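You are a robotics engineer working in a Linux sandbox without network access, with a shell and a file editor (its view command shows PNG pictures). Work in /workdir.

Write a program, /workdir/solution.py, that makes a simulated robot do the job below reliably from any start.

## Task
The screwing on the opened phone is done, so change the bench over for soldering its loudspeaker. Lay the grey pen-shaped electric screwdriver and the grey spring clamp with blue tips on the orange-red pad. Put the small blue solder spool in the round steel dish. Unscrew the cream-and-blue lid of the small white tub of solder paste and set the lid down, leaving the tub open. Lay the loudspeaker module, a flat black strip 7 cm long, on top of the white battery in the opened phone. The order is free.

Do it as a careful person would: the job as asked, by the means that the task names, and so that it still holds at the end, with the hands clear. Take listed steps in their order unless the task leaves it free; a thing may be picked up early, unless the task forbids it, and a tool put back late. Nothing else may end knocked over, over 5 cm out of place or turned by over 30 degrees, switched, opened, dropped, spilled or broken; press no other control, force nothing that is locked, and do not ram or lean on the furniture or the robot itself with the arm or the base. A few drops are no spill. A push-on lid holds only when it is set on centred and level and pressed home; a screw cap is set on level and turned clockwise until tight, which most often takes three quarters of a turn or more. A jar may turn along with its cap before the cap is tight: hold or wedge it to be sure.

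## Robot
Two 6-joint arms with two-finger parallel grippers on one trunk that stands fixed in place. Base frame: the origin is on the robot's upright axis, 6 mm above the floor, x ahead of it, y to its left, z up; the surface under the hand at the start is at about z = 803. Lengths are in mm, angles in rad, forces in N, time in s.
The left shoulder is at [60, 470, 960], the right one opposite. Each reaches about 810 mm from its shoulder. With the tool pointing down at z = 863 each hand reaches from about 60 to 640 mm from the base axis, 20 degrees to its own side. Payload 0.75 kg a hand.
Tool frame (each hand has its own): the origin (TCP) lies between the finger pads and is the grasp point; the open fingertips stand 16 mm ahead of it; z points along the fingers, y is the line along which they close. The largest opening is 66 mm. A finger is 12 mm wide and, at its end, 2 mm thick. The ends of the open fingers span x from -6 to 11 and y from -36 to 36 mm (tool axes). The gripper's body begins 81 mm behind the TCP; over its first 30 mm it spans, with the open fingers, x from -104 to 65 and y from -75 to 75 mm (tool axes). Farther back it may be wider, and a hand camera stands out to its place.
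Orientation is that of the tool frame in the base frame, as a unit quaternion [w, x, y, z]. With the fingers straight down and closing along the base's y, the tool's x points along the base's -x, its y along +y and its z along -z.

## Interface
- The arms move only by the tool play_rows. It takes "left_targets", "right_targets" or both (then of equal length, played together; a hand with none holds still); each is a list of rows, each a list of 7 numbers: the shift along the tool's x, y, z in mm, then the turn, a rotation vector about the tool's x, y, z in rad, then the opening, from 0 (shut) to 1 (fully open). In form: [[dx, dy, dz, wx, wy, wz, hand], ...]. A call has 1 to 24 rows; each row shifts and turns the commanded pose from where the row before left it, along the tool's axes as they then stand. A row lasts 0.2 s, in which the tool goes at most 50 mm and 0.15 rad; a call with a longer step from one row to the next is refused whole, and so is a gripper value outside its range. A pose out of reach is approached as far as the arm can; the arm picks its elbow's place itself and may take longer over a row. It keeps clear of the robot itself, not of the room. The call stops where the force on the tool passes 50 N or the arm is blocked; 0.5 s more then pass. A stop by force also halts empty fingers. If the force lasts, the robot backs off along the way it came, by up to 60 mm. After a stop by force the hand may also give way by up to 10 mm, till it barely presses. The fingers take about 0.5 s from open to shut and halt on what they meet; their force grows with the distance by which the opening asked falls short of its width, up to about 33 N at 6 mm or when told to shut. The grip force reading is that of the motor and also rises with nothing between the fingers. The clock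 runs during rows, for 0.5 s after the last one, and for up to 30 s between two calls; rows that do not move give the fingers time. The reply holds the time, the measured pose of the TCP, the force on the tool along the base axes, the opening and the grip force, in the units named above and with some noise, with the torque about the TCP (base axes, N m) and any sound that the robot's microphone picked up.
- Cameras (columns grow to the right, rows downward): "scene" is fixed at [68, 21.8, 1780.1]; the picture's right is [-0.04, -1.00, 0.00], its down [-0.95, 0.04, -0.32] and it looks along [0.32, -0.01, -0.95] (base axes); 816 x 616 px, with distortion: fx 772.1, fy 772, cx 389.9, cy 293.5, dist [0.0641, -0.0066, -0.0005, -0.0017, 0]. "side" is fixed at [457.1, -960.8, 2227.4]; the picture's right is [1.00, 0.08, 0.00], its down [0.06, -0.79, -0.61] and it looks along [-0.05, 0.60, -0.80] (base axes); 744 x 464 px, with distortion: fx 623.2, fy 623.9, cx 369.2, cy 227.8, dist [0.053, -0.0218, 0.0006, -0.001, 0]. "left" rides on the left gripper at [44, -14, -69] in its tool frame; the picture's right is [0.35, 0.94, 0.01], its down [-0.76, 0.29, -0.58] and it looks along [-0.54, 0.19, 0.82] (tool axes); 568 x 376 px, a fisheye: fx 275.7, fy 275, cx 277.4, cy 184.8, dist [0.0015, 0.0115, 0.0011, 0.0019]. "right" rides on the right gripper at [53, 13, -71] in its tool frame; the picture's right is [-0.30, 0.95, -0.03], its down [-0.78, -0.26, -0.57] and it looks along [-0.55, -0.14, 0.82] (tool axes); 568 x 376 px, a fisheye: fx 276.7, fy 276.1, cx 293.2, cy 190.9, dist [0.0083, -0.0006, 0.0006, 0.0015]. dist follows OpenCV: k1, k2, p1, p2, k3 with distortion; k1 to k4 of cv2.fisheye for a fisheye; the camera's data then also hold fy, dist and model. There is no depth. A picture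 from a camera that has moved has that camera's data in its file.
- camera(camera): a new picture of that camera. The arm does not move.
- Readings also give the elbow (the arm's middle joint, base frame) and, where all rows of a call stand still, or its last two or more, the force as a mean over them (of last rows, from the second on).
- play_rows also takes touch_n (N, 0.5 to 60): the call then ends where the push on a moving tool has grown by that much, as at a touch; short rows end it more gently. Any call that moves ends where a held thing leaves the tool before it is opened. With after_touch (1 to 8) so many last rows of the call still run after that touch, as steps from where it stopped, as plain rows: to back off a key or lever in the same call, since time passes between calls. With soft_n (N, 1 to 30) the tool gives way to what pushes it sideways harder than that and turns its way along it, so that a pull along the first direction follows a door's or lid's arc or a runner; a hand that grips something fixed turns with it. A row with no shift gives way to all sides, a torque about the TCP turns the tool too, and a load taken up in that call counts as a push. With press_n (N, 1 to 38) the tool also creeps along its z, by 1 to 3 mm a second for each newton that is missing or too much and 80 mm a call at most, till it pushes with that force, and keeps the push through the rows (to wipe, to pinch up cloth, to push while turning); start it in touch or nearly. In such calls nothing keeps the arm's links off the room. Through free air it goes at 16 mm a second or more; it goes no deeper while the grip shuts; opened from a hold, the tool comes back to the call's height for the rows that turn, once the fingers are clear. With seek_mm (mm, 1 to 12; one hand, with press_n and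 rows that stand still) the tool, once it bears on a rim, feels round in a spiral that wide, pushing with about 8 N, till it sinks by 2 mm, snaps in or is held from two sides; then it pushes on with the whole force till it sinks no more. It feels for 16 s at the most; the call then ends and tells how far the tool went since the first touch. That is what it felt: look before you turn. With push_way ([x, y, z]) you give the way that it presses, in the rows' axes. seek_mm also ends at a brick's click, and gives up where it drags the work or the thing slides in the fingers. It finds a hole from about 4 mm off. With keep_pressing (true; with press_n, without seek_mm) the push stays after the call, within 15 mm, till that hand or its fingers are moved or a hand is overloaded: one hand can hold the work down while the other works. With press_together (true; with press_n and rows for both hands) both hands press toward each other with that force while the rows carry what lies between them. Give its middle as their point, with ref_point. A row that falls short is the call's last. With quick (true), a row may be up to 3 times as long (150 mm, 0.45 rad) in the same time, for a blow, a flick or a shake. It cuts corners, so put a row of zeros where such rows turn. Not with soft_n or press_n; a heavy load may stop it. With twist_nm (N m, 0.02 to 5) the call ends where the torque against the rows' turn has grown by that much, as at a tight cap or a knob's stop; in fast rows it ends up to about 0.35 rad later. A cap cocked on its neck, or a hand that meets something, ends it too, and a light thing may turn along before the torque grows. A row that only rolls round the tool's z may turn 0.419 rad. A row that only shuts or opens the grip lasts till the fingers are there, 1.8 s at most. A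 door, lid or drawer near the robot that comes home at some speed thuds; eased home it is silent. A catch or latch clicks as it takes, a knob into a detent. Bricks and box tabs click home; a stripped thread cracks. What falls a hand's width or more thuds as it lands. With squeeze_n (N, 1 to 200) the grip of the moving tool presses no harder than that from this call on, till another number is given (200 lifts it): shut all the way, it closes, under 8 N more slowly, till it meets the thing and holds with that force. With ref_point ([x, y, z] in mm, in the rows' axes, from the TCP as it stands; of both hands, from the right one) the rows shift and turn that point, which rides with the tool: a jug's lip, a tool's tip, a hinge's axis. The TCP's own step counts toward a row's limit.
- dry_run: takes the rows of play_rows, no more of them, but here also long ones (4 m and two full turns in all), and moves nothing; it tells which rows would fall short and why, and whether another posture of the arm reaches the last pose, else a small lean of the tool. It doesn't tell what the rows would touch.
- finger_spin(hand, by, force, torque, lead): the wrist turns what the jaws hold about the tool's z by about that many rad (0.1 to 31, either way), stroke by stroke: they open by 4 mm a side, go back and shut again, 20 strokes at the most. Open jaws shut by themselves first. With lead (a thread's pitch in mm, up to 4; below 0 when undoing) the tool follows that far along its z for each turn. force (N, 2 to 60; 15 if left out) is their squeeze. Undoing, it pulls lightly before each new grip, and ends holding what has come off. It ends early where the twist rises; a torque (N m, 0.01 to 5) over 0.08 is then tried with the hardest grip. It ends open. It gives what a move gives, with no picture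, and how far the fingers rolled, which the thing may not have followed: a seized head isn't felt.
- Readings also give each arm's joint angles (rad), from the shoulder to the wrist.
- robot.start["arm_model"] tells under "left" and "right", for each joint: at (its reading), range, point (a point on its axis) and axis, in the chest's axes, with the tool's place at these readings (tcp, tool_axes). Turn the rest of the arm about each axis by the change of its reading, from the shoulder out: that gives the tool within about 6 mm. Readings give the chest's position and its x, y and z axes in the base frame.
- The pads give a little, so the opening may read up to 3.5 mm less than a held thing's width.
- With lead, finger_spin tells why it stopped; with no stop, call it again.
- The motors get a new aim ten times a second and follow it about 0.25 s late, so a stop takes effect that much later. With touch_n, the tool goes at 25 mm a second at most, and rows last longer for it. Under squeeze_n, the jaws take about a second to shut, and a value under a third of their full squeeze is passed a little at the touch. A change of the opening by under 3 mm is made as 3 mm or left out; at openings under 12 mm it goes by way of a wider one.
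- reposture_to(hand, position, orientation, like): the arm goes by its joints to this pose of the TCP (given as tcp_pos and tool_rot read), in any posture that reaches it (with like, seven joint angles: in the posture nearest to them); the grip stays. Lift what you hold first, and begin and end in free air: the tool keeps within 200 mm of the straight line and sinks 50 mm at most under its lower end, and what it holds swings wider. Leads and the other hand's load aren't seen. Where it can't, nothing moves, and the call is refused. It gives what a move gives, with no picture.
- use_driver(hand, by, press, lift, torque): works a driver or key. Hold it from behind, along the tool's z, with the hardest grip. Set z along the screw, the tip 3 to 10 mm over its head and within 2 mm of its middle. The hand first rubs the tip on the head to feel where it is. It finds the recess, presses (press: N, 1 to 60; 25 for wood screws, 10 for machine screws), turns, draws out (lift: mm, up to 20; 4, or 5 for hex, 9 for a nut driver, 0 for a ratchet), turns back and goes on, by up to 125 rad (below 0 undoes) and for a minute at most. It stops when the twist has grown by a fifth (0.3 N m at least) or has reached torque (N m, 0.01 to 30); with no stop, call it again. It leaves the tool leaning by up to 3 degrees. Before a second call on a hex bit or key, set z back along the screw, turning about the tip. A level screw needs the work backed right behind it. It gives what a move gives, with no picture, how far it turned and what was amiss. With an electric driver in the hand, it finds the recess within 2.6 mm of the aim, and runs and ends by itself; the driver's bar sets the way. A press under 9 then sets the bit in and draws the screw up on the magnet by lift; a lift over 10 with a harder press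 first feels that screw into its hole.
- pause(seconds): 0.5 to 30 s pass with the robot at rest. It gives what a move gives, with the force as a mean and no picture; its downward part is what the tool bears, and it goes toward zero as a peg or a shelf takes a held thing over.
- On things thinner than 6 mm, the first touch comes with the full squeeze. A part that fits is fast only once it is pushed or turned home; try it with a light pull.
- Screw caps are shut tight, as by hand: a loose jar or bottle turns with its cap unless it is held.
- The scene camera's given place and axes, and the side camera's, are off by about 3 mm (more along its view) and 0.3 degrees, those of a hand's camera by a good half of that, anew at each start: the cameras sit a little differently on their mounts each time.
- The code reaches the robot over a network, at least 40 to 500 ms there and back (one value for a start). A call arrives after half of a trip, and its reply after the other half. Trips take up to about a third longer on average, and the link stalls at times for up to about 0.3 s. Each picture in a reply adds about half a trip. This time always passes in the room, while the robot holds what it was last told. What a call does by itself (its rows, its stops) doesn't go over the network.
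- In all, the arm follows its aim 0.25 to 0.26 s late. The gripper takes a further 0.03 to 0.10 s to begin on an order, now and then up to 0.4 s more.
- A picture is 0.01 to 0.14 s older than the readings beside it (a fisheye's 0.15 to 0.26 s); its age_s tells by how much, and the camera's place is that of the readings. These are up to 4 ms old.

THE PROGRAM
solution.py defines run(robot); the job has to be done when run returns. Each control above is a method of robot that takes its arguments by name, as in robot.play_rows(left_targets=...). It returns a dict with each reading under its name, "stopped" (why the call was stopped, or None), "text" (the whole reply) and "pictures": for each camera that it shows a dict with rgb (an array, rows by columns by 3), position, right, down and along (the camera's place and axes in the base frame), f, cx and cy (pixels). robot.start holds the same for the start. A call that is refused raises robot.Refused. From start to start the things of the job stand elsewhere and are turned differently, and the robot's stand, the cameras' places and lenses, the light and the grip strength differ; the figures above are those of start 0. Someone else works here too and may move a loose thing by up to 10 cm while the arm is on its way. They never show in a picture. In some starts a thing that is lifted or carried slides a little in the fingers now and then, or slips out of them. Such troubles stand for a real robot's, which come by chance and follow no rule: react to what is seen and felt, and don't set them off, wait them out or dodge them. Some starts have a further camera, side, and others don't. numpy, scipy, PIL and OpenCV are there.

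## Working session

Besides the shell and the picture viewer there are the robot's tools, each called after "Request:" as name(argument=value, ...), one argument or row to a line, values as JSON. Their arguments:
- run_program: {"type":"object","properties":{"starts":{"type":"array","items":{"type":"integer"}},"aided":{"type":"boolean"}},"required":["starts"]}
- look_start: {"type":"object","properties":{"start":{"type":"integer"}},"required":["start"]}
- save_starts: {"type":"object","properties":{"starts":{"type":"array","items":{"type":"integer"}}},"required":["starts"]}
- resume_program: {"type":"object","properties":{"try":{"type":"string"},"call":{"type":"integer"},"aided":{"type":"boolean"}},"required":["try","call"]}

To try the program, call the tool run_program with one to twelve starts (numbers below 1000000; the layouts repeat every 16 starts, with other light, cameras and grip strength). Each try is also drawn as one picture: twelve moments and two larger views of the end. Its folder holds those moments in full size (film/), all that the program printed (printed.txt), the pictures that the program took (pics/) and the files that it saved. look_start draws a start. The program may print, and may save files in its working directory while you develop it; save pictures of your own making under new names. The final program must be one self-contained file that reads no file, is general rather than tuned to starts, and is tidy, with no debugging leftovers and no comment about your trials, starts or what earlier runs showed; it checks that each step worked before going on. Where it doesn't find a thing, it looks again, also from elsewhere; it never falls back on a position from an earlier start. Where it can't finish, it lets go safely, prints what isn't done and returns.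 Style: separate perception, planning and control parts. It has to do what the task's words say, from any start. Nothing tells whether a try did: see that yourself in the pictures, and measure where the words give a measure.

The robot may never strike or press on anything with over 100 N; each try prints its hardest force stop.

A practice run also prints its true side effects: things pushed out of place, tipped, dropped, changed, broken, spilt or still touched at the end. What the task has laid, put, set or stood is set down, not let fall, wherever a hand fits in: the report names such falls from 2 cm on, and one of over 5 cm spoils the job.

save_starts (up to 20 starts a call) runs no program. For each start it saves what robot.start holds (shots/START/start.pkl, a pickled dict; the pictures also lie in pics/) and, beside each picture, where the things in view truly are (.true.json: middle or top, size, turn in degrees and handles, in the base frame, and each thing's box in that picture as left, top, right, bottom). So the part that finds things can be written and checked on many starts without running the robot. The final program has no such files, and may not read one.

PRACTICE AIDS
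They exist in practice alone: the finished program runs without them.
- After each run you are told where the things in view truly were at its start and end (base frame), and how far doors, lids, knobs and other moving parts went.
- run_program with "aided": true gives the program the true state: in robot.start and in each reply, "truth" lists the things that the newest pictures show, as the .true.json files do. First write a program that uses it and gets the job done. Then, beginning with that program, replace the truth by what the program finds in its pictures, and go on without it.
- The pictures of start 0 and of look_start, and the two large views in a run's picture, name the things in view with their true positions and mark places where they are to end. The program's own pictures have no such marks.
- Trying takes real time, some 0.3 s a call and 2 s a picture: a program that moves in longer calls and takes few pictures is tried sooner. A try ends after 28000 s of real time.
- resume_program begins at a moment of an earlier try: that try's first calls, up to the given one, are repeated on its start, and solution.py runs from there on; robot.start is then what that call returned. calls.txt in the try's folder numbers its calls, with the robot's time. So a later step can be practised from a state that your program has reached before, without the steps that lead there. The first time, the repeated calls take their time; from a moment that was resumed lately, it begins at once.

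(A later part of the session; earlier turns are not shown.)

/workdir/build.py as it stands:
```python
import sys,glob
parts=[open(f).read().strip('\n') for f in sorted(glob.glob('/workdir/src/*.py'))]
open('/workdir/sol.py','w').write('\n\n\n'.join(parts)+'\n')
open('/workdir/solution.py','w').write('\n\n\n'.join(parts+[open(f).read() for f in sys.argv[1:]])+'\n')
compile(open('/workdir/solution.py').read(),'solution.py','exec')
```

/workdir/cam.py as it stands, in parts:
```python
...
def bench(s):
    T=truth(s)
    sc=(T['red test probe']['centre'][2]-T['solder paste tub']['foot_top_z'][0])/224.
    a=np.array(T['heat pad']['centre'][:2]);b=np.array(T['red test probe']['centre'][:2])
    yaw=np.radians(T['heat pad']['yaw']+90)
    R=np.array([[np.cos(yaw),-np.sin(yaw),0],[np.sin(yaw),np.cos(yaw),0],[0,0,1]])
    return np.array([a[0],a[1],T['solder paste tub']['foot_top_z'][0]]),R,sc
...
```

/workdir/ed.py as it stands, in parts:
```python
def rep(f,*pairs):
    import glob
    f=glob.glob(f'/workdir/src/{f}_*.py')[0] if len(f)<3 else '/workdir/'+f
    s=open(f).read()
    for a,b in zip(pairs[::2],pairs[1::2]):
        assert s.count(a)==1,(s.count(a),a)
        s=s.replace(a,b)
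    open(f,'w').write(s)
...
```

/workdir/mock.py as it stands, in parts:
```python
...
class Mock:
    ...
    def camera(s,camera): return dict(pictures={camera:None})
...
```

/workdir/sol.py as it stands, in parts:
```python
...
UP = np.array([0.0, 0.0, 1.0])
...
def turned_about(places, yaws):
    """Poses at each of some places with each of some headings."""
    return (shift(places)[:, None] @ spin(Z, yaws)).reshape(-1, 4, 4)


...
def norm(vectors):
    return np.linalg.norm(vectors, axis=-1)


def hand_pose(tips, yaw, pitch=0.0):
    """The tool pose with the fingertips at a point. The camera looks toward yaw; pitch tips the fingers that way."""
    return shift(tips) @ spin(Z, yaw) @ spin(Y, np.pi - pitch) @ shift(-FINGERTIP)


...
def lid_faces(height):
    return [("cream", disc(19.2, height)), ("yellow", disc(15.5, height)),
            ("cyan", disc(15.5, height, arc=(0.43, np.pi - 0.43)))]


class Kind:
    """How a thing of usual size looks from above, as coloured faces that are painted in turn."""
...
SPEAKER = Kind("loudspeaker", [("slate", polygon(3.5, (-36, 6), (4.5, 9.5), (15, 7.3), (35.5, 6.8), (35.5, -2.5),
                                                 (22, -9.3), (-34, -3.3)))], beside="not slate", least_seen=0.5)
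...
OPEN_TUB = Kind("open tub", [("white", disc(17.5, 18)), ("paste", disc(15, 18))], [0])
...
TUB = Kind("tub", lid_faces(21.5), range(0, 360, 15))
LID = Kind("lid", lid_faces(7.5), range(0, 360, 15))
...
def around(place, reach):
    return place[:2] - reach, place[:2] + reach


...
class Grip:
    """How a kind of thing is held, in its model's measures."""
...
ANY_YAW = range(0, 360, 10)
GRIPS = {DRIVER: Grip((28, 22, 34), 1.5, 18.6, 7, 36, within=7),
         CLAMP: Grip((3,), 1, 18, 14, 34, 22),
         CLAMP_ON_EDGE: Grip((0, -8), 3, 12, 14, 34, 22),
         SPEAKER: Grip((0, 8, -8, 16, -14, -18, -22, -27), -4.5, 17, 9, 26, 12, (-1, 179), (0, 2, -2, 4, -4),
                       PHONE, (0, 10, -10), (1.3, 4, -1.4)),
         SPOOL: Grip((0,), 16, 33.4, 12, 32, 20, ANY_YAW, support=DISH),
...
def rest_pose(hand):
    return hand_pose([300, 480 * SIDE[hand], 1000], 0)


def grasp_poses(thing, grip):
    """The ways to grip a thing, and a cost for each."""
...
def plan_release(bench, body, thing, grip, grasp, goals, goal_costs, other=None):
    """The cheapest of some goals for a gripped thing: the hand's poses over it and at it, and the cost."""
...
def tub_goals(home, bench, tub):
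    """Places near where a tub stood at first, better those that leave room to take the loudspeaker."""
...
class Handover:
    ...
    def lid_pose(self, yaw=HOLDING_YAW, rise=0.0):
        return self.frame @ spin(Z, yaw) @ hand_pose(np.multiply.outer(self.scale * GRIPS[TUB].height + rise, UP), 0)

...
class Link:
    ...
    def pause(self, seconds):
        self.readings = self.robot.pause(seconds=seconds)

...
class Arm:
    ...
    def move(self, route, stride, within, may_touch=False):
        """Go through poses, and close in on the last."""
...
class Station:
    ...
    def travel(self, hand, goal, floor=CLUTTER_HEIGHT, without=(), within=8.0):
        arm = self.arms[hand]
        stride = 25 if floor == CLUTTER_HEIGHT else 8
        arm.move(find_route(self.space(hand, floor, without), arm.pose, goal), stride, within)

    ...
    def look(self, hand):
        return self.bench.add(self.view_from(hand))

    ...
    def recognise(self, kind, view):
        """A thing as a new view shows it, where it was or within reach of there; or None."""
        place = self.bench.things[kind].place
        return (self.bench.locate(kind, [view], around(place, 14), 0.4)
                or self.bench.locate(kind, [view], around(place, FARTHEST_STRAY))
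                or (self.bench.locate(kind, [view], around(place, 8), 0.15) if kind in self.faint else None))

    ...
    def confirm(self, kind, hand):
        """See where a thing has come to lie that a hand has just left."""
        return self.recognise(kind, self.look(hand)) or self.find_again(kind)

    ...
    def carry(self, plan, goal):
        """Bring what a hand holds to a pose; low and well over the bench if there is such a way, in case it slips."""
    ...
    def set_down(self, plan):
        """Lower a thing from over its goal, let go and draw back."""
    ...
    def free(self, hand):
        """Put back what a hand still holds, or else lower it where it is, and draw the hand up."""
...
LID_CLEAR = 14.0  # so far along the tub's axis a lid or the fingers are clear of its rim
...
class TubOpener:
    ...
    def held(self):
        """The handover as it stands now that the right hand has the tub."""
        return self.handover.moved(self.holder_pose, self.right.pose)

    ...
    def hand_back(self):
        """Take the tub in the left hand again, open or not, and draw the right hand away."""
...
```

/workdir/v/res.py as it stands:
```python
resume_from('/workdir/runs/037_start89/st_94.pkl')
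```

```bash
cd /workdir && cat src/d_things.py src/e_space.py
```

```text
# =============================================================================
# Perception: the things of the job, found by their outlines and colours
# =============================================================================

# Ranges of lightness, redness and blueness, as View.shades gives them.
COLOURS = {"black": ((0, 3.9), (-0.5, 0.3), (-0.3, 1.2)),
           "charcoal": ((0, 4.9), (-0.14, 0.06), (-0.12, 0.2)),
           "slate": ((3.7, 5), (-0.12, 0.01), (-0.07, 0.12)),
           "paste": ((4, 5.3), (-0.06, 0.08), (-0.1, 0.1)),
           "grey": ((4.5, 6), (-0.12, 0.06), (-0.12, 0.14)),
           "white": ((4.9, 6), (-0.1, 0.1), (-0.15, 0.12)),
           "cream": ((4.7, 6), (-0.07, 0.15), (-0.35, 0)),
           "yellow": ((4.6, 6), (-0.08, 0.2), (-1.2, -0.15)),
           "orange": ((4.4, 6), (0.4, 1.2), (-1, 0)),
           "green": ((4.2, 6), (-2, -0.35), (-0.9, -0.15)),
           "cyan": ((4.2, 6), (-2, -0.15), (-0.02, 0.6)),
           "blue": ((4.1, 6), (-1, 0.1), (0.3, 2)),
           "wood": ((3.7, 5.3), (0.03, 0.6), (-0.3, 0.25))}
EVEN_COLOURS = ("slate",)  # of matt faces, which are equally light all over
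SHADE_WEIGHTS = np.array([1, 2.5, 1.5], np.float32)
FOUND = 0.5  # the least score of a thing that is really there
SURE = 0.56  # a score that needs no further picture
CLEAR = 0.64  # a score that no look-alike reaches


def likeness(shades, colour, lightness=None):
    """From 1 for shades within a colour's ranges down to 0 for those well outside, or not of a given lightness."""
    if colour.startswith("not "):
        return 1 - likeness(shades, colour[4:], lightness)
    if lightness is not None:
        return likeness(shades, colour) * (np.abs(shades[..., 0] - lightness) < 0.17)
    low, high = np.transpose(COLOURS[colour]).astype(np.float32)
    outside = np.maximum(np.maximum(low - shades, shades - high), 0)
    return np.maximum(1 - outside @ np.array([2, 10, 8], np.float32), 0)


def disc(radius, height, x=0, y=0, slope=0.0, arc=(0, 2 * np.pi)):
    angles = np.linspace(*arc, 33)
    return np.c_[x + radius * np.cos(angles) * np.cos(slope), y + radius * np.sin(angles),
                 height + radius * np.cos(angles) * np.sin(slope)]


def polygon(height, *corners):
    return np.c_[corners, np.full(len(corners), float(height))]


def mirrored(height, *corners):
    return polygon(height, *corners, *((x, -y) for x, y in corners[::-1]))


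def outer_corners(points):
    return points[cv2.convexHull(points[:, :2].astype(np.float32), returnPoints=False)[:, 0]]


def points_round(outline, start, spacing):
    """Evenly spaced points on a closed outline."""
    ring = np.vstack([outline, outline[:1]])
    lengths = np.r_[0, np.cumsum(norm(np.diff(ring, axis=0)))]
    at = start + np.arange(0.6, lengths[-1], spacing)
    return np.transpose([np.interp(at, lengths, values) for values in ring.T])


def lid_faces(height):
    return [("cream", disc(19.2, height)), ("yellow", disc(15.5, height)),
            ("cyan", disc(15.5, height, arc=(0.43, np.pi - 0.43)))]


class Kind:
    """How a thing of usual size looks from above, as coloured faces that are painted in turn."""

    def __init__(self, name, faces, headings=range(0, 360, 4), size_spread=0.02, beside=None, least_seen=1.0,
                 usual=None):
        self.name, self.faces, self.headings, self.size_spread = name, faces, headings, size_spread
        self.least_seen = least_seen  # the share of its outline by which it can be told
        self.usual, self.looks = usual or self, []  # the same thing on its usual face, and on any
        self.usual.looks.append(self)
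        corners = np.vstack([outline for _, outline in faces])
        self.low, self.high = corners.min(0) * [1, 1, 0], corners.max(0)
        self.radius = norm(corners[:, :2]).max()
        self.is_round = np.isclose(self.radius, self.high[X])
        self.edges, ahead = (np.vstack([points_round(outline, start, self.radius / 24) for _, outline in faces])
                             for start in (0, 0.01))
        self.tangents = (ahead - self.edges) / 0.01
        self.level = np.median(self.edges[:, Z])
        self.spots = self.scatter_spots(beside)

    def scatter_spots(self, beside):
        """Points at which each colour should show, on the thing and, if that colour is given, beside it."""
        spots = {colour: [] for colour in [*dict(self.faces), beside] if colour}
        outlines = [outline[:, :2].astype(np.float32) for _, outline in self.faces]
        for spot in np.random.default_rng(0).uniform(self.low - 8, self.high + 8, (1500, 3)):
            depths = np.array([cv2.pointPolygonTest(outline, spot[:2], True) for outline in outlines])
            if depths.max() > 0 and np.abs(depths).min() > 0.8:
                colour, outline = self.faces[np.flatnonzero(depths > 0)[-1]]
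                spots.get(colour, []).append([*spot[:2], outline[:, Z].mean()])
            elif beside and -8 < depths.max() < -4:
                spots[beside].append([*spot[:2], 0])
        return {colour: np.array(points) for colour, points in spots.items()}


PAD = Kind("pad", [("cyan", polygon(10, (-142, 208), (95, 235), (100, 150), (-96, 152), (-88, -152), (-109, -153))),
                   ("orange", polygon(16, (-91, 146), (94, 143), (93, -140), (-81, -152)))],
           range(-40, 41, 2), least_seen=0.6)
MICROSCOPE = Kind("microscope", [(colour, disc(radius, 478, 0, y, 0.55))
                                 for colour, radius in (("charcoal", 17.5), (None, 11.7)) for y in (-33.3, 33.3)],
                  range(-40, 41, 4))
DRIVER = Kind("screwdriver", [("grey", mirrored(9.5, (-72, 5), (-68, 7.5), (-58, 9.3), (58.5, 9.3))),
                              ("charcoal", mirrored(9.5, (58.5, 8.7), (75.5, 8.7))),
                              ("charcoal", mirrored(18, (-11.5, 1.5), (-8.5, 4), (18, 4), (21, 1.5)))],
              range(0, 360, 3))
CLAMP_ARM = polygon(11, (-45.5, 14.3), (20, 6.7), (20, 4), (-45.5, 11.6))
CLAMP = Kind("clamp", [("grey", CLAMP_ARM), ("grey", CLAMP_ARM * [1, -1, 1]), ("grey", disc(6.3, 12)),
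                       ("blue", mirrored(11, (20.5, 9.2), (35.5, 7.8)))], size_spread=0.08)
CLAMP_ON_EDGE = Kind("clamp", [("grey", np.array([(-45.5, 5.5, 27), (20, 5.5, 17), (20, -5.5, 17), (-45.5, -5.5, 27)])),
                               ("blue", mirrored(18, (20.5, 6), (35.5, 6)))], size_spread=0.08, usual=CLAMP)
SPEAKER = Kind("loudspeaker", [("slate", polygon(3.5, (-36, 6), (4.5, 9.5), (15, 7.3), (35.5, 6.8), (35.5, -2.5),
                                                 (22, -9.3), (-34, -3.3)))], beside="not slate", least_seen=0.5)
PHONE = Kind("phone", [(None, mirrored(11, (-71, 32), (-64, 40), (93, 40), (100, 32))),
                       ("white", polygon(10, (-42, 35), (42, 35), (42, 24), (24, 22), (22, 9.5), (1, 9.5), (1, -22),
                                         (42, -23), (42, -35), (-42, -35))),
                       ("charcoal", polygon(10, (42, 24), (24, 22), (22, 9.5), (1, 9.5), (1, -22), (42, -23))),
                       ("green", polygon(10, (-5, 35), (20, 35), (20, 18), (14, 11), (1, 11), (-5, 18)))])
SPOOL = Kind("spool", [("blue", disc(16.7, 28)), ("black", disc(7.2, 28))], [0], size_spread=0.06)
DISH = Kind("dish", [("grey", disc(47.5, 20)), ("grey", disc(36, 2))], [0], size_spread=0.06)
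OPEN_TUB = Kind("open tub", [("white", disc(17.5, 18)), ("paste", disc(15, 18))], [0])
TUB_FOOT = Kind("underside of the tub", [("not white", disc(16.7, 0))])
TUB = Kind("tub", lid_faces(21.5), range(0, 360, 15))
LID = Kind("lid", lid_faces(7.5), range(0, 360, 15))


@dataclass
class Thing:
    """A thing of some kind as it lies: its foot's place, its heading and its size against the usual."""
    kind: Kind
    place: np.ndarray
    yaw: float
    scale: float
    score: float = 0.0

    @property
    def pose(self):
        return shift(self.place) @ spin(Z, self.yaw)

    def at(self, points):
        """Points of the kind's model, in the base frame."""
        return apply(self.pose, np.asarray(points) * self.scale)

    def own(self, points):
        """Points of the base frame, in the kind's model."""
        return apply(np.linalg.inv(self.pose), points) / self.scale

    def is_over(self, points, border=0.0):
        """Which points lie within the thing's circle or rectangle and a border round it."""
        own = self.own(points)[..., :2]
        if self.kind.is_round:
            return norm(own) < self.kind.radius + border
        return np.all((own > self.kind.low[:2] - border) & (own < self.kind.high[:2] + border), -1)

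    def hull(self, face):
        """The outer corners of one of its faces."""
        return outer_corners(self.at(self.kind.faces[face][1]))

    def covers(self, points, face=0):
        """The share of some points, or of a single one, that lie within a face's hull."""
        hull = self.hull(face)[:, :2].astype(np.float32)
        return np.mean([cv2.pointPolygonTest(hull, point[:2], False) > 0 for point in np.atleast_2d(points)])


def outline_steps(view, thing, span):
    """The change of shade across and along a thing's edges, over twice a span in mm, and which are seen."""
    along = max(span, view.pixel_size(thing.place)) / thing.scale * thing.kind.tangents
    across = np.cross(along, UP)
    pixels = view.project(thing.at(thing.kind.edges + np.array([across, -across, along, -along])))
    shades = sample(view.shades, pixels) * SHADE_WEIGHTS
    return norm(shades[0] - shades[1]), norm(shades[2] - shades[3]), sample(view.valid, pixels).all(0)


def seen_share(view, thing):
    return well_seen(view, thing.at(thing.kind.edges)).mean()


def score_in(view, thing):
    """From 0 to 1, how well a view bears out a thing's edges and colours."""
    across, along, seen = outline_steps(view, thing, 1.0)
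    edges = np.sum(seen * (across**2 - along**2) / (across**2 + along**2 + 0.12**2)) / max(seen.sum(), 0.8 * len(seen))
    colours, lightness = [], None
    for colour, spots in thing.kind.spots.items():
        pixels = view.project(thing.at(spots))
        shades = sample(view.shades, pixels)[sample(view.valid, pixels) > 0]
        if colour in EVEN_COLOURS and len(shades):
            lightness = np.median(shades[:, 0])
        colours.append((likeness(shades, colour, lightness).sum() + 0.5) / (len(shades) + 1))
    return max(edges, 0) * np.sqrt(np.mean(colours) * np.min(colours))


def fit_thing(views, thing, scale, spans):
    """Shift, turn, raise and size a thing until its edges lie on those in the views."""
    units = np.array([1, 1, 0.5, 1 / thing.kind.radius, 1 / thing.kind.radius])
    weights = [outline_steps(view, thing, 4.0)[2] / view.pixel_size(thing.place)**2 for view in views]

    def moved(step):
        step = step * units
        return replace(thing, place=thing.place + step[:3], yaw=thing.yaw + step[3], scale=thing.scale + step[4])

    def cost(step, span):
        trial = moved(step)
        strength = np.log1p(np.array([outline_steps(view, trial, span)[0] for view in views]) / 0.15)
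        unusual = step[Z]**2 + ((trial.scale / scale - 1) / thing.kind.size_spread)**2
        return 0.004 * unusual - np.sum(strength * weights) / (np.sum(weights) + 1e-6)

    step = np.zeros(5)
    for span in spans:
        step = minimize(cost, step, (span,), "Nelder-Mead", options={
            "initial_simplex": step + span * np.eye(6, 5), "xatol": 0.05, "fatol": 1e-3, "maxfev": 200}).x
    best = moved(step)
    return replace(best, score=score_in(views[0], best))


def tub_offset(view, frame, scale):
    """Where a held tub is in a frame near its foot, across the line of sight of a view from below."""
    view = replace(view, pose=np.linalg.inv(frame) @ view.pose)
    offsets = np.array([(0, y, z) for y, z in itertools.product(np.arange(-8, 8.1, 0.5), repeat=2)])
    scores = np.array([score_in(view, Thing(TUB_FOOT, offset, 0, scale)) for offset in offsets])
    return offsets[scores.argmax()] * (scores.max() > 0.4)


def evidence(view, grid, colours):
    """Maps over a level grid: of what is seen, two of the edges' direction, and of the likeness to each colour."""
    pixels = view.project(grid)
    shades = sample(blurred(view.shades, view.blur_for(grid)), pixels)
    by_x, by_y = np.gradient(shades * SHADE_WEIGHTS, axis=(0, 1))
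    xx, yy, xy = (by_x * by_x).sum(-1), (by_y * by_y).sum(-1), (by_x * by_y).sum(-1)
    strength = xx + yy + 0.07**2
    seen = cv2.erode(well_seen(view, grid).astype(np.uint8), None)
    return [seen.astype(np.float32), seen * (xx - yy) / strength, seen * 2 * xy / strength,
            *(np.where(seen, likeness(shades, colour), np.float32(0.6)) for colour in colours)]


def candidates(view, kind, scale, ground, area, count=4):
    """The likeliest few places and headings of a kind within an area, from one view."""
    cell = max(np.sqrt(kind.radius) / 4.5, 0.8 * view.pixel_size(np.r_[place_of(view.pose)[:2], ground + kind.level]))
    sizes = scale * (1 + kind.size_spread * np.array([-1, 0, 1] if kind.size_spread > 0.03 else [0]))
    half = int(sizes.max() * (kind.radius + 8) / cell) + 1
    low, high = np.array(area)
    grid = level_grid(low - half * cell, high + half * cell, ground + scale * kind.level, cell)
    maps = evidence(view, grid, kind.spots)

    def gathered(image, points, weights):
        kernel = np.zeros((2 * half + 1,) * 2, np.float32)
        np.add.at(kernel, tuple(np.round(points[:, :2] / cell + half).astype(int).T), weights / len(points))
        return cv2.matchTemplate(image, kernel, cv2.TM_CCORR)

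    found = []
    for size, yaw in itertools.product(sizes, np.radians(kind.headings)):
        trial = Thing(kind, np.zeros(3), yaw, size)
        edges, twice = trial.at(kind.edges), 2 * (np.arctan2(kind.tangents[:, Y], kind.tangents[:, X]) + yaw)
        scores = gathered(maps[1], edges, -np.cos(twice)) + gathered(maps[2], edges, -np.sin(twice))
        colours = [gathered(image, trial.at(spots), 1) for image, spots in zip(maps[3:], kind.spots.values())]
        scores *= (np.mean(colours, 0) + np.min(colours, 0)) / np.maximum(gathered(maps[0], edges, 1), kind.least_seen)
        for _ in range(2):
            i, j = np.unravel_index(scores.argmax(), scores.shape)
            found.append(replace(trial, place=np.r_[grid[i + half, j + half, :2], ground], score=scores[i, j] / 2))
            scores[max(i - half, 0):i + half, max(j - half, 0):j + half] = 0
    best = []
    for thing in sorted(found, key=lambda each: -each.score):
        is_new = all(norm(thing.place - other.place) > 12 or np.cos(thing.yaw - other.yaw) < 0.8 for other in best)
        if is_new and thing.score > 0.15:
            best.append(thing)
    return best[:count]
# =============================================================================
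# Planning: room for the arms, and paths through it
# =============================================================================

MARGIN = 12.0  # kept from obstacles wherever there is room


def ball_grid(xs, ys, zs, radius):
    return [(x, y, z, radius) for x, y, z in itertools.product(xs, ys, zs)]


# The arm as balls (x, y, z, radius), in the frames that arm_frames gives.
FOREARM_BALLS = np.array(ball_grid((-20, -55, -90), (-20, 20), (0,), 34)
                         + ball_grid((-130, -170, -210, -250, -300), (0,), (0,), 36))
WRIST_BALLS = np.array(ball_grid((0, 25, 50), (0,), (0,), 28) + ball_grid((45,), (0,), (20,), 25))
GRIPPER_BALLS = np.array(ball_grid((-2, 24), np.linspace(-50, 50, 7), (-84,), 16)
                         + ball_grid((-20, 0), (0,), (-114,), 22)
                         + ball_grid((-42, -54, -66), (0,), (-128,), 11)
                         + ball_grid((-75,), (-11, 11), (-121,), 17)
                         + ball_grid((-97,), (-11, 11), (-111,), 17))
# One finger, with y counted outward from its pad.
FINGER_BALLS = np.array(ball_grid((-1, 6), (1,), (13,), 3) + ball_grid((-2, 7), (3,), (0,), 6)
                        + ball_grid((-4, 9), (7,), (-22,), 10) + ball_grid((-8, 12), (14,), (-52,), 17)
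                        + ball_grid((10,), (28,), (-76,), 14))
HAND_CAMERA_RADIUS = 17.0


@dataclass
class Block:
    """An obstacle: a box or an upright cylinder about a pose, grown by a radius."""
    pose: np.ndarray
    half: np.ndarray
    radius: float = 0.0
    is_round: bool = False

    @classmethod
    def between(cls, frame, low, high, radius=0.0, is_round=False):
        low, high = np.array(low, float), np.array(high, float)
        return cls(frame @ shift((low + high) / 2), (high - low) / 2, radius, is_round)

    def distance(self, points):
        local = np.abs((points - place_of(self.pose)) @ self.pose[:3, :3])
        if self.is_round:
            local[..., X], local[..., Y] = norm(local[..., :2]), 0
        beyond = local - self.half
        return norm(np.maximum(beyond, 0)) + np.minimum(beyond.max(-1), 0) - self.radius


TRUNK = Block.between(np.eye(4), (-190, -600, 783), (190, 600, 833))


@dataclass
class Body:
    """The shape of one arm, with its fingers at some opening and whatever they hold."""
    hand: str
    camera: np.ndarray
    opening: float = FULL_OPENING
    load: np.ndarray = None

    def tool_balls(self):
        finger = FINGER_BALLS + [0, self.opening / 2, 0, 0]
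        parts = [GRIPPER_BALLS, [[*self.camera, HAND_CAMERA_RADIUS]], finger, finger * [1, -1, 1, 1]]
        return np.vstack(parts + ([] if self.load is None else [self.load]))

    def balls(self, joints):
        """The balls' centres in the base frame, and their radii."""
        groups = (FOREARM_BALLS, WRIST_BALLS, self.tool_balls())
        centres = [group[:, :3] @ np.swapaxes(frame[..., :3, :3], -1, -2) + frame[..., None, :3, 3]
                   for group, frame in zip(groups, arm_frames(self.hand, joints))]
        return np.concatenate(centres, -2), np.vstack(groups)[:, 3]


@dataclass
class Space:
    """What one arm has to keep clear of: blocks, and the other arm's balls."""
    body: Body
    blocks: list
    other: tuple = None
    bounds: Block = None  # within which the TCP stays

    def gaps(self, joints):
        """The distance to each obstacle; far below zero outside the joints' ranges."""
        centres, radii = self.body.balls(joints)
        gaps = [(block.distance(centres) - radii).min(-1) for block in self.blocks]
        if self.other is not None:
            others, other_radii = self.other
            squares = (centres**2).sum(-1)[..., None] + (others**2).sum(-1) - 2 * centres @ others.T
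            gaps.append((np.sqrt(np.abs(squares)) - other_radii - radii[:, None]).min((-1, -2)))
        if self.bounds:
            gaps.append(-self.bounds.distance(place_of(tool_pose(self.body.hand, joints))))
        return np.where(within_range(joints)[..., None], np.stack(gaps, -1), -1000.0)

    def gaps_at(self, poses):
        return self.gaps(joints_for(self.body.hand, poses))

    def clearance_at(self, poses):
        return self.gaps_at(poses).min(-1)

    def is_free(self, start, end, margin):
        """Whether the straight way keeps the margin from each obstacle, or at least what its ends keep."""
        joints = straight_way(self.body.hand, start, end, 6.0, 0.06)
        if np.abs(np.diff(joints, axis=0)).max() > 0.3:
            return False
        gaps = self.gaps(joints)
        return bool(np.all(gaps >= np.minimum(gaps[[0, -1]].min(0), margin) - 1))


def straight_way(hand, start, end, stride, turn):
    """Joint angles along a straight line of the TCP. The tool turns the way its joints allow."""
    ends = joints_for(hand, np.array([start, end]))
    rough = tool_pose(hand, np.linspace(*ends, 13))
    fastest_turn = 12 * norm(step_between(rough[:-1], rough[1:])[:, 3:]).max()
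    count = 2 + int(max(norm(place_of(end) - place_of(start)) / stride, fastest_turn / turn))
    poses = tool_pose(hand, np.linspace(*ends, count))
    poses[:, :3, 3] = np.linspace(place_of(start), place_of(end), count)
    return joints_for(hand, poses)


def scattered_poses(space, start, goal, margin, spread):
    """Free poses round the way between two."""
    hand, random = space.body.hand, np.random.default_rng(0)
    ends = joints_for(hand, np.array([start, goal]))
    shares = np.clip(random.uniform(-0.3, 1.3, (900, 3)), 0, 1)
    poses = tool_pose(hand, ends[0] + shares[:, :1] * (ends[1] - ends[0])
                      + spread * random.normal(0, [0, 0, 0, 0.08, 0.08, 0.25], (900, 6)))
    poses[:, :3, 3] = (place_of(start) + shares[:, [1, 1, 2]] * (place_of(goal) - place_of(start))
                       + spread * random.normal([-20, 15 * SIDE[hand], 8], [35, 45, 14], (900, 3)))
    return poses[np.all(space.gaps_at(poses) >= np.minimum(space.gaps(ends).max(0), margin + 2), -1)][:90]


def find_route(space, start, goal):
    """Poses, the goal last, with free straight ways between them: a lazily checked road map."""
    for margin, spread in ((MARGIN, 0.4), (MARGIN, 1.0), (0.6 * MARGIN, 0.4), (MARGIN, 2.0), (0.6 * MARGIN, 1.5)):
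        if space.is_free(start, goal, margin):
            return [goal]
        nodes = np.concatenate([[start, goal], scattered_poses(space, start, goal, margin, spread)])
        joints, places = joints_for(space.body.hand, nodes), place_of(nodes) * [1, 1, 2]
        costs = norm(places[:, None] - places) + 40 * norm(joints[:, None] - joints) + 25
        checked = set()
        while len(checked) < 300:
            before = dijkstra(costs, indices=0, return_predecessors=True)[1]
            if before[1] < 0:
                break
            route = [1]
            while route[0] != 0:
                route.insert(0, before[route[0]])
            for a, b in zip(route, route[1:]):
                if (a, b) not in checked:
                    checked.add((a, b))
                    if not space.is_free(nodes[a], nodes[b], margin):
                        costs[a, b] = costs[b, a] = np.inf
                        break
            else:
                return list(nodes[route[1:]])
    raise NoWay(f"no free way for the {space.body.hand} arm")
```

```bash
cd /workdir && sed -n 136,150p runs/039_start94/calls.txt | cut -c1-160; cat mk.sh; cat v/x4.py; cat dev_a.py | head -80; ls dev*
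```

```text
136 353.6 s play_rows
137 358.9 s play_rows
138 361.5 s play_rows
139 363.1 s play_rows
140 365.7 s play_rows
141 366.9 s play_rows
142 368.5 s play_rows
143 369.9 s play_rows
144 374.9 s play_rows
145 376.5 s play_rows
146 377.9 s play_rows
147 379.3 s play_rows
148 380.7 s play_rows
149 383.3 s play_rows
150 385.5 s play_rows
# mk.sh : dev build;  mk.sh RUN CALL [extra.py] : dev build that resumes from runs/RUN/st_CALL.pkl
cd /workdir
if [ -n "$1" ]; then echo "resume_from('/workdir/runs/$1/st_$2.pkl')" > v/res.py; R=v/res.py; fi
python3 build.py dev_rec.py dev_trace.py dev_a.py dev_snap.py $R $3 && cp solution.py dev.py
STEPS=STEPS[:4]
ROUNDS=1
FOL=[];_f=Arm.follow
def follow(s,way):
    a=dict(h=s.hand,i=len(REC.log),q0=s.read_joints(),way=s.calibration.read_joints(s.hand,way),w=s.order);_f(s,way);FOL.append(dict(a,q1=s.read_joints()))
Arm.follow=follow
_lh=TubOpener.lid_height
def lh(s): P(' rel',tips_of(np.linalg.inv(s.held.frame)@s.left.pose),s.left.width,s.right.width);return _lh(s)
TubOpener.lid_height=lh
_ho=TubOpener.hand_over
def ho(s):
    H=s.handover;P('HO',place_of(H.frame),np.degrees([yaw_of(H.frame),np.arccos(H.frame[2,2]),*H.stroke]));_ho(s);P('holder',tips_of(np.linalg.inv(s.held.frame)@s.right.pose))
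TubOpener.hand_over=ho
_to=tub_offset
def tub_offset(v,F,s): o=_to(v,F,s);P('offset',o);return o
_go=Arm.go
def go(s,route,stride):
    _go(s,route,stride);P('  go',s.hand[0],tips_of(s.pose)-tips_of(route[-1]))
Arm.go=go
_si=Station.__init__;ST=[]
def si(s,r): ST.append(s);_si(s,r)
Station.__init__=si
_ti=Trouble.__init__
def ti(s,*a): P('TROUBLE',*a);_ti(s,*a)
Trouble.__init__=ti
_fb=Station.free_both
def fb(s):
    import traceback;P(traceback.format_exc()[-900:]) if not isinstance(__import__('sys').exc_info()[1],Trouble) else 0;_fb(s)
Station.free_both=fb
_run=run
def run(robot):
    global REC
    REC=robot=Rec(robot)
    try: _run(robot)
    finally:
        robot.dump();pickle.dump(FOL,open('follow.pkl','wb'));dump_bench(ST[0])
_gt=TubOpener.grip_top
def gt(s,k,y,r): _gt(s,k,y,r);P('top',k.name,step_between(s.left.pose,s.held.lid_pose(y,r))[:3])
TubOpener.grip_top=gt
dev.py
dev_a.py
dev_rec.py
dev_snap.py
dev_survey.py
dev_trace.py
```

```bash
cd /workdir && cat dev_snap.py; cat exp4.py; cat > solution.py <<'E'
def run(robot):
    robot.pause(seconds=1)
    for c in ("left","right","scene"):
        r=robot.camera(camera=c)
        T=r.get('truth') or [];T=T['things'] if isinstance(T,dict) else T
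        print(c,[t for t in T if 'tub' in t['name']])
E
```

```text
class _Pk(pickle.Pickler):
    def persistent_id(s,o):
        if isinstance(o,Kind): return ('K',[k for k,v in globals().items() if v is o][0])
        if isinstance(o,Rec): return ('R',0)
        if isinstance(o,type) and globals().get(o.__name__) is o and o.__module__==Kind.__module__: return ('K',o.__name__)
class _Un(pickle.Unpickler):
    def persistent_load(s,p): return globals()[p[1]] if p[0]=='K' else globals().get('REC')
View.__getstate__=lambda s:{k:v for k,v in s.__dict__.items() if k!='shades'}
SNAPPED=set()
def snap(S):
    n=len(REC.log)-1
    if n not in SNAPPED and len(SNAPPED)<9:
        SNAPPED.add(n)
        with open(f'st_{n}.pkl','wb') as f: _Pk(f).dump(S.__dict__)
def unsnap(path):
    S=Station.__new__(Station);S.__dict__=_Un(open(path,'rb')).load();S.__dict__.setdefault("within_grasp",{});S.__dict__.setdefault("homes",{});S.__dict__.setdefault("faint",set());S.bench.__dict__.setdefault("first_views",S.bench.views[-14:]);S.bench.__dict__.setdefault("last_known",dict(S.bench.things));[a.__dict__.setdefault("doubt",0.) for a in S.arms.values()];S.bench.__dict__.setdefault("front",front_edge([v for v in S.bench.views if v.camera=="scene"][0],S.bench.things[PAD]));return S
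_wt=work_through
def work_through(S,step):
    if not step.is_done(S): snap(S);P('STEP',step.words)
    _wt(S,step)
def resume_from(path):
    def init(s,r): ST.append(s);s.__dict__=unsnap(path).__dict__
    Station.__init__=init;Station.survey=lambda s:None
# each kind is let fall once in the middle of its first carry
_cr=Station.carry;DROP=[SPOOL,TUB,LID,OPEN_TUB,SPEAKER]
def cr(S,plan,goal):
    if plan.thing.kind in DROP:
        DROP.remove(plan.thing.kind);a=S.arms[plan.hand]
        sp=S.space(plan.hand,plan.thing.scale*plan.grip.lift-MARGIN-3,[plan.thing.kind]);r=find_route(replace(sp,brink=S.bench.front@shift([MARGIN,0,0])),a.pose,goal)
        ps=[a.pose,*r];way=np.vstack([straight_way(a.hand,x,y,8,.085)[1:] for x,y in zip(ps,ps[1:])]);n=max(2,int(len(way)*FR))
        a.follow(way[:n]);a.order=(a.width+5)/66;a.follow(way[n:n+2]);a.open_to(0);P('DROPPED',plan.thing.kind.name)
        raise Trouble('dropped')
    return _cr(S,plan,goal)
Station.carry=cr
FR=.55
```

Request:
resume_program(
  try="039_start94",
  call=142,
  aided=true,
)

```text
start 94: the program ran to its end; ended at 371 s after 4 calls; force stops 0; side effects: paste tub was pushed out of place; paste tub is still touched; picture: runs/040_start94/film.png
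truly, at the start (base frame, mm): electric screwdriver middle [362.0, -56.0, 744.0], turned -86.0 degrees; heat pad middle [488.0, 5.0, 749.0], turned -93.0 degrees; solder spool middle [319.0, 170.0, 748.0], turned 101.0 degrees; parts dish top [316.0, 324.0, 737.0], turned -78.0 degrees; solder paste tub middle [329.0, 224.0, 743.0], turned -81.0 degrees; loudspeaker module middle [341.0, 112.0, 736.0], turned -3.0 degrees; phone battery middle [310.0, 27.0, 742.0], turned -89.0 degrees; spring clamp middle [289.0, -181.0, 740.0], turned -8.0 degrees; tighten button middle [362.0, -52.0, 753.0], slid to -0.0 (shut 0.0, open 1.0); loosen button middle [363.0, -68.0, 752.0], slid to -0.0 (shut 0.0, open 1.0); opened phone middle [310.0, 15.0, 741.0], turned -89.0 degrees; padded envelope middle [314.0, -3.0, 736.0], turned -104.0 degrees; red test probe middle [367.0, 105.0, 939.0], turned 97.0 degrees; lint-free wipe middle [306.0, -129.0, 737.0], its own corners [[267.0, -98.0, 735.0], [269.0, -163.0, 735.0], [346.0, -161.0, 735.0], [345.0, -100.0, 735.0]], 100% lying open; screwdriver bit middle [356.0, 23.0, 745.0], turned to 0.0 degrees (shut 0.0, open 360.0); focus knob middle [487.0, 144.0, 1056.0], turned to -0.0 degrees (shut -150.0, open 150.0)
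truly, at the end (base frame, mm): electric screwdriver middle [488.0, -2.0, 759.0], turned -140.0 degrees; heat pad middle [488.0, 5.0, 749.0], turned -93.0 degrees; solder spool middle [310.0, 316.0, 752.0], turned 140.0 degrees; parts dish top [315.0, 321.0, 737.0], turned -78.0 degrees; solder paste tub middle [309.0, 170.0, 777.0], turned -48.0 degrees; loudspeaker module middle [341.0, 112.0, 736.0], turned -3.0 degrees; phone battery middle [310.0, 27.0, 742.0], turned -89.0 degrees; spring clamp middle [455.0, 24.0, 756.0], turned -132.0 degrees; tub lid middle [329.0, 219.0, 736.0], turned -73.0 degrees; small circuit board middle [374.0, 172.0, 736.0], turned -39.0 degrees; plastic washer middle [374.0, 204.0, 736.0], turned -81.0 degrees; phone screw middle [338.0, 87.0, 742.0], turned -89.0 degrees; phone screw middle [280.0, 86.0, 742.0], turned -89.0 degrees; hex bolt middle [407.0, 220.0, 740.0], turned -85.0 degrees; parts dish middle [315.0, 321.0, 744.0], turned -78.0 degrees; sim tray middle [394.0, 79.0, 744.0], turned 15.0 degrees
truly, parts that move: tighten button slides from 0 (shut) to 1 (open) mm: -0 at the start, -0 to -0 on the way, -0 at the end; loosen button slides from 0 (shut) to 1 (open) mm: -0 at the start, -0 to -0 on the way, -0 at the end; screwdriver bit turns from 0 (shut) to 360 (open) degrees: 0 at the start, 0 to 0 on the way, 0 at the end; focus knob turns from -150 (shut) to 150 (open) degrees: -0 at the start, -0 to -0 on the way, -0 at the end; clamp arm turns from 0 (shut) to 26 (open) degrees: -0 at the start, -0 to -0 on the way, -0 at the end; spray trigger turns from 0 (shut) to 22 (open) degrees: -0 at the start, -0 to -0 on the way, -0 at the end; pliers arm turns from 0 (shut) to 28 (open) degrees: -0 at the start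, -0 to -0 on the way, -0 at the end; button slides from 0 (shut) to 1 (open) mm: -0 at the start, -0 to -0 on the way, -0 at the end
left [{'name': 'solder paste tub', 'centre': [309.0, 170.0, 777.0], 'size': [32.0, 32.0, 16.0], 'yaw': -48.0, 'tilt': 33, 'foot_top_z': [758.0, 796.0]}, {'name': 'tub lid', 'centre': [329.0, 219.0, 736.0], 'size': [35.0, 35.0, 3.0], 'yaw': -73.0, 'tilt': 0, 'foot_top_z': [735.0, 738.0]}]
right [{'name': 'solder paste tub', 'centre': [309.0, 170.0, 777.0], 'size': [32.0, 32.0, 16.0], 'yaw': -48.0, 'tilt': 33, 'foot_top_z': [758.0, 796.0]}, {'name': 'tub lid', 'centre': [329.0, 219.0, 736.0], 'size': [35.0, 35.0, 3.0], 'yaw': -73.0, 'tilt': 0, 'foot_top_z': [735.0, 738.0]}]
scene [{'name': 'solder paste tub', 'centre': [309.0, 170.0, 777.0], 'size': [32.0, 32.0, 16.0], 'yaw': -48.0, 'tilt': 33, 'foot_top_z': [758.0, 796.0]}, {'name': 'tub lid', 'centre': [329.0, 219.0, 736.0], 'size': [35.0, 35.0, 3.0], 'yaw': -73.0, 'tilt': 0, 'foot_top_z': [735.0, 738.0]}]
```

```bash
cd /workdir && ls runs/040_start94/pics; python3 -c "
import cv2,numpy as np,glob
r='runs/040_start94/pics/'
ims=[cv2.imread(sorted(glob.glob(r+'*_'+n+'.png'))[-1]) for n in ('left','right')]
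cv2.imwrite('v/p.jpg',np.hstack(ims))"; grep -h "locate lid" runs/03[3479]_start*/trace.txt | grep -v None | awk '{print}' | sed 's/.*array//' | head -50 | tr '\n' ' '
```

```text
179_left.json
179_left.png
180_right.json
180_right.png
181_scene.json
181_scene.png
([292.5, 265.8, 795.5]), 289, 0.946, 0.92) 0.6s ([292.6, 265.8, 795.5]), 290, 0.982, 0.78) 0.6s ([311.7, 220.1, 728.2]), 191, 0.863, 0.85) 0.5s ([312.6, 220.5, 728.3]), 191, 0.887, 0.86) 0.6s ([334.6, 223.8, 806.3]), 179, 0.964, 0.86) 0.5s ([335.3, 223.4, 806. ]), 179, 0.993, 0.85) 0.6s ([440.7, 300.2, 718.4]), 160, 0.866, 0.92) 0.5s ([442. , 298.5, 718.7]), 160, 0.891, 0.83) 0.6s ([334.4, 218.4, 818.4]), 140, 0.974, 0.93) 0.5s ([335.2, 216. , 818.6]), 140, 1.004, 0.85) 0.5s ([297.5, 309.6, 799.7]), 147, 0.959, 0.9) 0.6s ([400.6, 367.2, 736. ]), 192, 0.888, 0.92) 0.5s ([401.6, 366.7, 735.7]), 191, 0.91, 0.83) 0.6s ([256.3, 154.7, 750.7]), 131, 0.889, 0.9) 0.6s ([255.4, 152.5, 751.2]), 131, 0.921, 0.82) 0.6s ([330.6, 184.7, 803.7]), -41, 0.967, 0.91) 0.5s ([304.6, 232.5, 776.6]), 80, 0.935, 0.89) 0.5s ([304.3, 229.7, 776.7]), 78, 0.956, 0.75) 0.6s ([345.1, 178.2, 743.2]), 280, 0.89, 0.93) 0.5s ([344.8, 178.2, 743.1]), 279, 0.92, 0.86) 0.6s ([354.5, 253.6, 818.1]), 200, 0.977, 0.92) 0.5s ([348.7, 172. , 798.3]), 169, 0.964, 0.91) 0.6s ([348.2, 170.6, 798.2]), 170, 0.986, 0.84) 0.5s ([336.9, 254.9, 814.6]), 199, 0.975, 0.92) 0.5s ([340. , 252.2, 814.6]), 202, 1.009, 0.79) 0.6s ([378.5, 152.9, 698.9]), 108, 0.852, 0.9) 0.6s ([377.5, 151.5, 699. ]), 109, 0.868, 0.81) 0.5s ([336.5, 248. , 709.6]), 134, 0.863, 0.92) 0.5s ([335.2, 246.2, 709.7]), 137, 0.889, 0.82) 0.6s ([288.3, 269.1, 795.4]), 166, 0.95, 0.9) 0.5s ([288.4, 267. , 795.3]), 166, 0.972, 0.87) 0.6s ([319.2, 222.7, 728.1]), 350, 0.866, 0.92) 0.5s ([317.5,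 221.5, 728.2]), 350, 0.885, 0.84) 0.6s ([344.1, 239.2, 806.7]), 176, 0.973, 0.92) 0.5s ([343.9, 237.1, 806.5]), 173, 0.984, 0.83) 0.6s ([447.8, 278.6, 719.8]), 57, 0.862, 0.91) 0.6s ([446.2, 276.1, 719.4]), 56, 0.888, 0.86) 0.6s ([347.9, 219.5, 819.1]), 110, 0.979, 0.91) 0.5s ([298.1, 307. , 798.6]), 195, 0.96, 0.89) 0.6s ([397.6, 362. , 736.3]), 168, 0.886, 0.92) 0.5s ([398.2, 361.1, 736.3]), 168, 0.912, 0.87) 0.5s ([313.1, 188.7, 804.5]), 319, 0.967, 0.92) 0.6s ([313.2, 187.1, 804.3]), 319, 0.997, 0.8) 0.6s ([256.9, 156.3, 750.6]), 132, 0.89, 0.77) 0.6s ([255.4, 154. , 751. ]), 131, 0.913, 0.83) 0.6s ([305.6, 229.8, 776.8]), 79, 0.937, 0.91) 0.5s ([305.8, 228.9, 776.8]), 79, 0.958, 0.85) 0.6s ([341.7, 184.3, 744.3]), 219, 0.89, 0.92) 0.5s ([343.1, 183.1, 744.3]), 220, 0.918, 0.81) 0.5s ([355.5, 253.3, 817.9]), 200, 0.972, 0.93) 0.5s 
```

View /workdir/v/p.jpg

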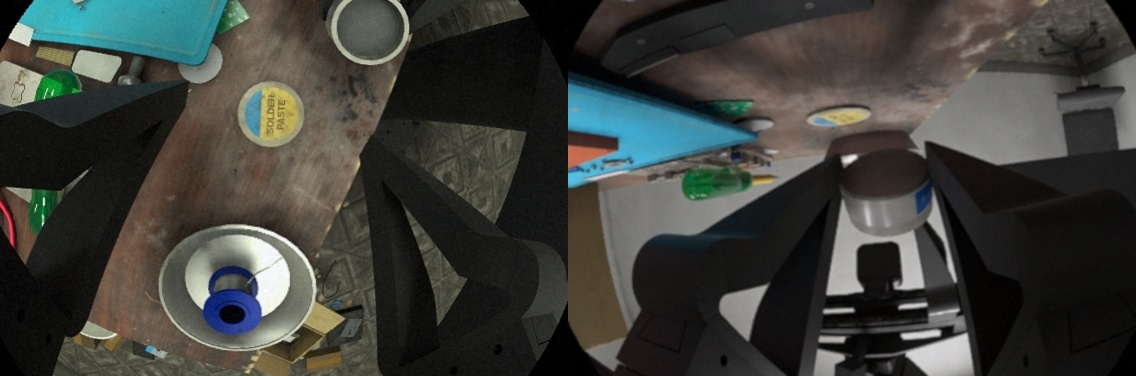

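```bash
cd /workdir && cat ed.py | head -30 && python3 - <<'E'
from ed import rep
rep('d','LID = Kind("lid", lid_faces(7.5)','LID = Kind("lid", lid_faces(3.3)')
rep('f','LID: Grip((0,), 1.5, 38.4, 10, 36, 20, ANY_YAW, (0,))}','LID: Grip((0,), -4.5, 38.4, 10, 36, 12, ANY_YAW, (0,))}',
'''    places = home.place + [(x, y, 0) for x, y in itertools.product((0, -8, 8, -16), (0, 8, 16, 24))]
    room = bench.room("wood", bench.height, around(home.place, 70), tub)(places)
    speaker = bench.things.get(SPEAKER)
    in_the_way = np.maximum(55 - norm(places - speaker.place), 0) if speaker else 0
    costs = 0.2 * norm(places - home.place) + in_the_way + 5 * np.maximum(tub.scale * tub.kind.radius - room, 0)
    return turned_about(places, [home.yaw]), costs
''','''    offsets = np.array([(x, y, 0) for x, y in itertools.product(range(-40, 41, 8), repeat=2) if np.hypot(x, y) < 41])
    places = home.place + offsets
    room = bench.room("wood", bench.height, around(home.place, 70), tub)(places)
    speaker = bench.things.get(SPEAKER)
    in_the_way = np.maximum(55 - norm(places - speaker.place), 0) if speaker else 0
    astray = 0.2 * norm(offsets) + np.maximum(norm(offsets) - 26, 0)
    return turned_about(places, [home.yaw]), astray + in_the_way + 5 * np.maximum(tub.scale * tub.kind.radius - room, 0)
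''',
'''    lid = replace(tub_plan.thing, kind=LID)
    grasp = grasp_poses(lid, GRIPS[LID])[0][0]
''','''    lid = replace(tub_plan.thing, kind=LID)
    grasp = lid.pose @ hand_pose(1.5 * UP, 0)
''')
rep('i','''            self.hand_back()
        station.carry(self.plan, self.plan.over)
        station.set_down(self.plan)
        station.confirm(OPEN_TUB, "left")
''','''            self.hand_back()
        self.set_tub_down()
''',
'''        self.left.move([self.held.lid_pose(self.handover.stroke[1], LID_CLEAR)], 3, 3)
        station.carry(self.lid_plan, self.lid_plan.over)
        station.set_down(self.lid_plan)
        if not station.recognise(LID, station.look("left")):
            del station.bench.things[LID]
''','''        try:
            self.left.move([self.held.lid_pose(self.handover.stroke[1], LID_CLEAR)], 3, 3)
            station.carry(self.lid_plan, self.lid_plan.over)
            station.set_down(self.lid_plan)
        except Trouble as trouble:
            print(f"Trying to set the lid down: {trouble}.")
            station.free("left")
        if not station.recognise(LID, station.look("left")):
            del station.bench.things[LID]
''',
'''            station.travel("right", rest_pose("right"), within=30)

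''','''            station.travel("right", rest_pose("right"), within=30)

    def set_tub_down(self):
        station, plan = self.station, self.plan
        if LID not in station.placed:  # it has slipped, perhaps to where the tub was to stand
            goals = tub_goals(station.homes[TUB], station.bench, plan.thing)
            over, release, _ = plan_release(station.bench, self.left.body, plan.thing, plan.grip, plan.grasp, *goals)
            plan = replace(plan, over=over, release=release)
        station.carry(plan, plan.over)
        station.set_down(plan)
        station.confirm(OPEN_TUB, "left")

''')
E
export OMP_NUM_THREADS=1 OPENBLAS_NUM_THREADS=1; python3 build.py && python3 mock.py 5 9 && sh mk.sh 039_start94 95
```

```text
def rep(f,*pairs):
    import glob
    f=glob.glob(f'/workdir/src/{f}_*.py')[0] if len(f)<3 else '/workdir/'+f
    s=open(f).read()
    for a,b in zip(pairs[::2],pairs[1::2]):
        assert s.count(a)==1,(s.count(a),a)
        s=s.replace(a,b)
    open(f,'w').write(s)
def cut(f,a,b,new):
    import glob
    f=glob.glob(f'/workdir/src/{f}_*.py')[0];s=open(f).read();assert s.count(a)==1,a;i=s.index(a);j=s.index(b,i) if b else len(s);open(f,'w').write(s[:i]+new+s[j:])
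9: 1s 5s 3s 2s 4s 57 682 32 11 ('left', -13, -1, 4, 102) spoo(53,31,37) scre(115,37,28) clam(54,41,53) tub(48,45,75) lid(35,55,61) open(50,32,15) loud(58,25,23)
5: 1s 5s 7s 2s 10s 57 708 99 11 ('left', -15, -1, 4, 67) spoo(18,37,43) scre(119,37,30) clam(34,36,85) tub(47,45,74) lid(47,57,44) open(49,32,15) loud(17,38,69)
```

Request:
resume_program(
  try="039_start94",
  call=95,
  aided=true,
)

```text
start 94: the program ran to its end; ended at 779 s after 190 calls; force stops 0; side effects: none; picture: runs/041_start94/film.png
truly, at the start (base frame, mm): electric screwdriver middle [362.0, -56.0, 744.0], turned -86.0 degrees; heat pad middle [488.0, 5.0, 749.0], turned -93.0 degrees; solder spool middle [319.0, 170.0, 748.0], turned 101.0 degrees; parts dish top [316.0, 324.0, 737.0], turned -78.0 degrees; solder paste tub middle [329.0, 224.0, 743.0], turned -81.0 degrees; loudspeaker module middle [341.0, 112.0, 736.0], turned -3.0 degrees; phone battery middle [310.0, 27.0, 742.0], turned -89.0 degrees; spring clamp middle [289.0, -181.0, 740.0], turned -8.0 degrees; tighten button middle [362.0, -52.0, 753.0], slid to -0.0 (shut 0.0, open 1.0); loosen button middle [363.0, -68.0, 752.0], slid to -0.0 (shut 0.0, open 1.0); opened phone middle [310.0, 15.0, 741.0], turned -89.0 degrees; padded envelope middle [314.0, -3.0, 736.0], turned -104.0 degrees; red test probe middle [367.0, 105.0, 939.0], turned 97.0 degrees; lint-free wipe middle [306.0, -129.0, 737.0], its own corners [[267.0, -98.0, 735.0], [269.0, -163.0, 735.0], [346.0, -161.0, 735.0], [345.0, -100.0, 735.0]], 100% lying open; screwdriver bit middle [356.0, 23.0, 745.0], turned to 0.0 degrees (shut 0.0, open 360.0); focus knob middle [487.0, 144.0, 1056.0], turned to -0.0 degrees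 (shut -150.0, open 150.0)
truly, at the end (base frame, mm): electric screwdriver middle [488.0, -2.0, 759.0], turned -140.0 degrees; heat pad middle [488.0, 5.0, 749.0], turned -93.0 degrees; solder spool middle [310.0, 316.0, 752.0], turned 140.0 degrees; parts dish top [315.0, 321.0, 737.0], turned -78.0 degrees; solder paste tub middle [304.0, 233.0, 743.0], turned -78.0 degrees; loudspeaker module middle [307.0, 27.0, 745.0], turned 88.0 degrees; phone battery middle [309.0, 27.0, 742.0], turned -89.0 degrees; spring clamp middle [455.0, 24.0, 756.0], turned -132.0 degrees; 9 V battery middle [405.0, -507.0, 758.0], turned -65.0 degrees; spray trigger middle [280.0, -371.0, 745.0], turned to -0.0 degrees (shut 0.0, open 22.0); pliers arm middle [382.0, -428.0, 739.0], turned to -0.0 degrees (shut 0.0, open 28.0); orange pliers middle [378.0, -418.0, 738.0], turned -8.0 degrees; button middle [380.0, -653.0, 786.0], slid to -0.0 (shut 0.0, open 1.0); alcohol sprayer middle [296.0, -331.0, 750.0], turned -1.0 degrees; parts dish middle [315.0, 321.0, 744.0], turned -78.0 degrees; logic board middle [298.0, -637.0, 736.0], turned -60.0 degrees
truly, parts that move: tighten button slides from 0 (shut) to 1 (open) mm: -0 at the start, -0 to -0 on the way, -0 at the end; loosen button slides from 0 (shut) to 1 (open) mm: -0 at the start, -0 to -0 on the way, -0 at the end; screwdriver bit turns from 0 (shut) to 360 (open) degrees: 0 at the start, 0 to 0 on the way, 0 at the end; focus knob turns from -150 (shut) to 150 (open) degrees: -0 at the start, -0 to -0 on the way, -0 at the end; clamp arm turns from 0 (shut) to 26 (open) degrees: -0 at the start, -0 to -0 on the way, -0 at the end; spray trigger turns from 0 (shut) to 22 (open) degrees: -0 at the start, -0 to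 -0 on the way, -0 at the end; pliers arm turns from 0 (shut) to 28 (open) degrees: -0 at the start, -0 to -0 on the way, -0 at the end; button slides from 0 (shut) to 1 (open) mm: -0 at the start, -0 to -0 on the way, -0 at the end
Trying to set the lid down: stopped in row 9 (left hand): the held thing left the tool; the commanded pose is now the measured one.
Trying to open the tub and set its lid down: stopped in row 7 (left hand): the held thing left the tool; the commanded pose is now the measured one.
Trying to open the tub and set its lid down: the lid was not found.
Trying to open the tub and set its lid down: the lid was not found.
Not done: open the tub and set its lid down.
```

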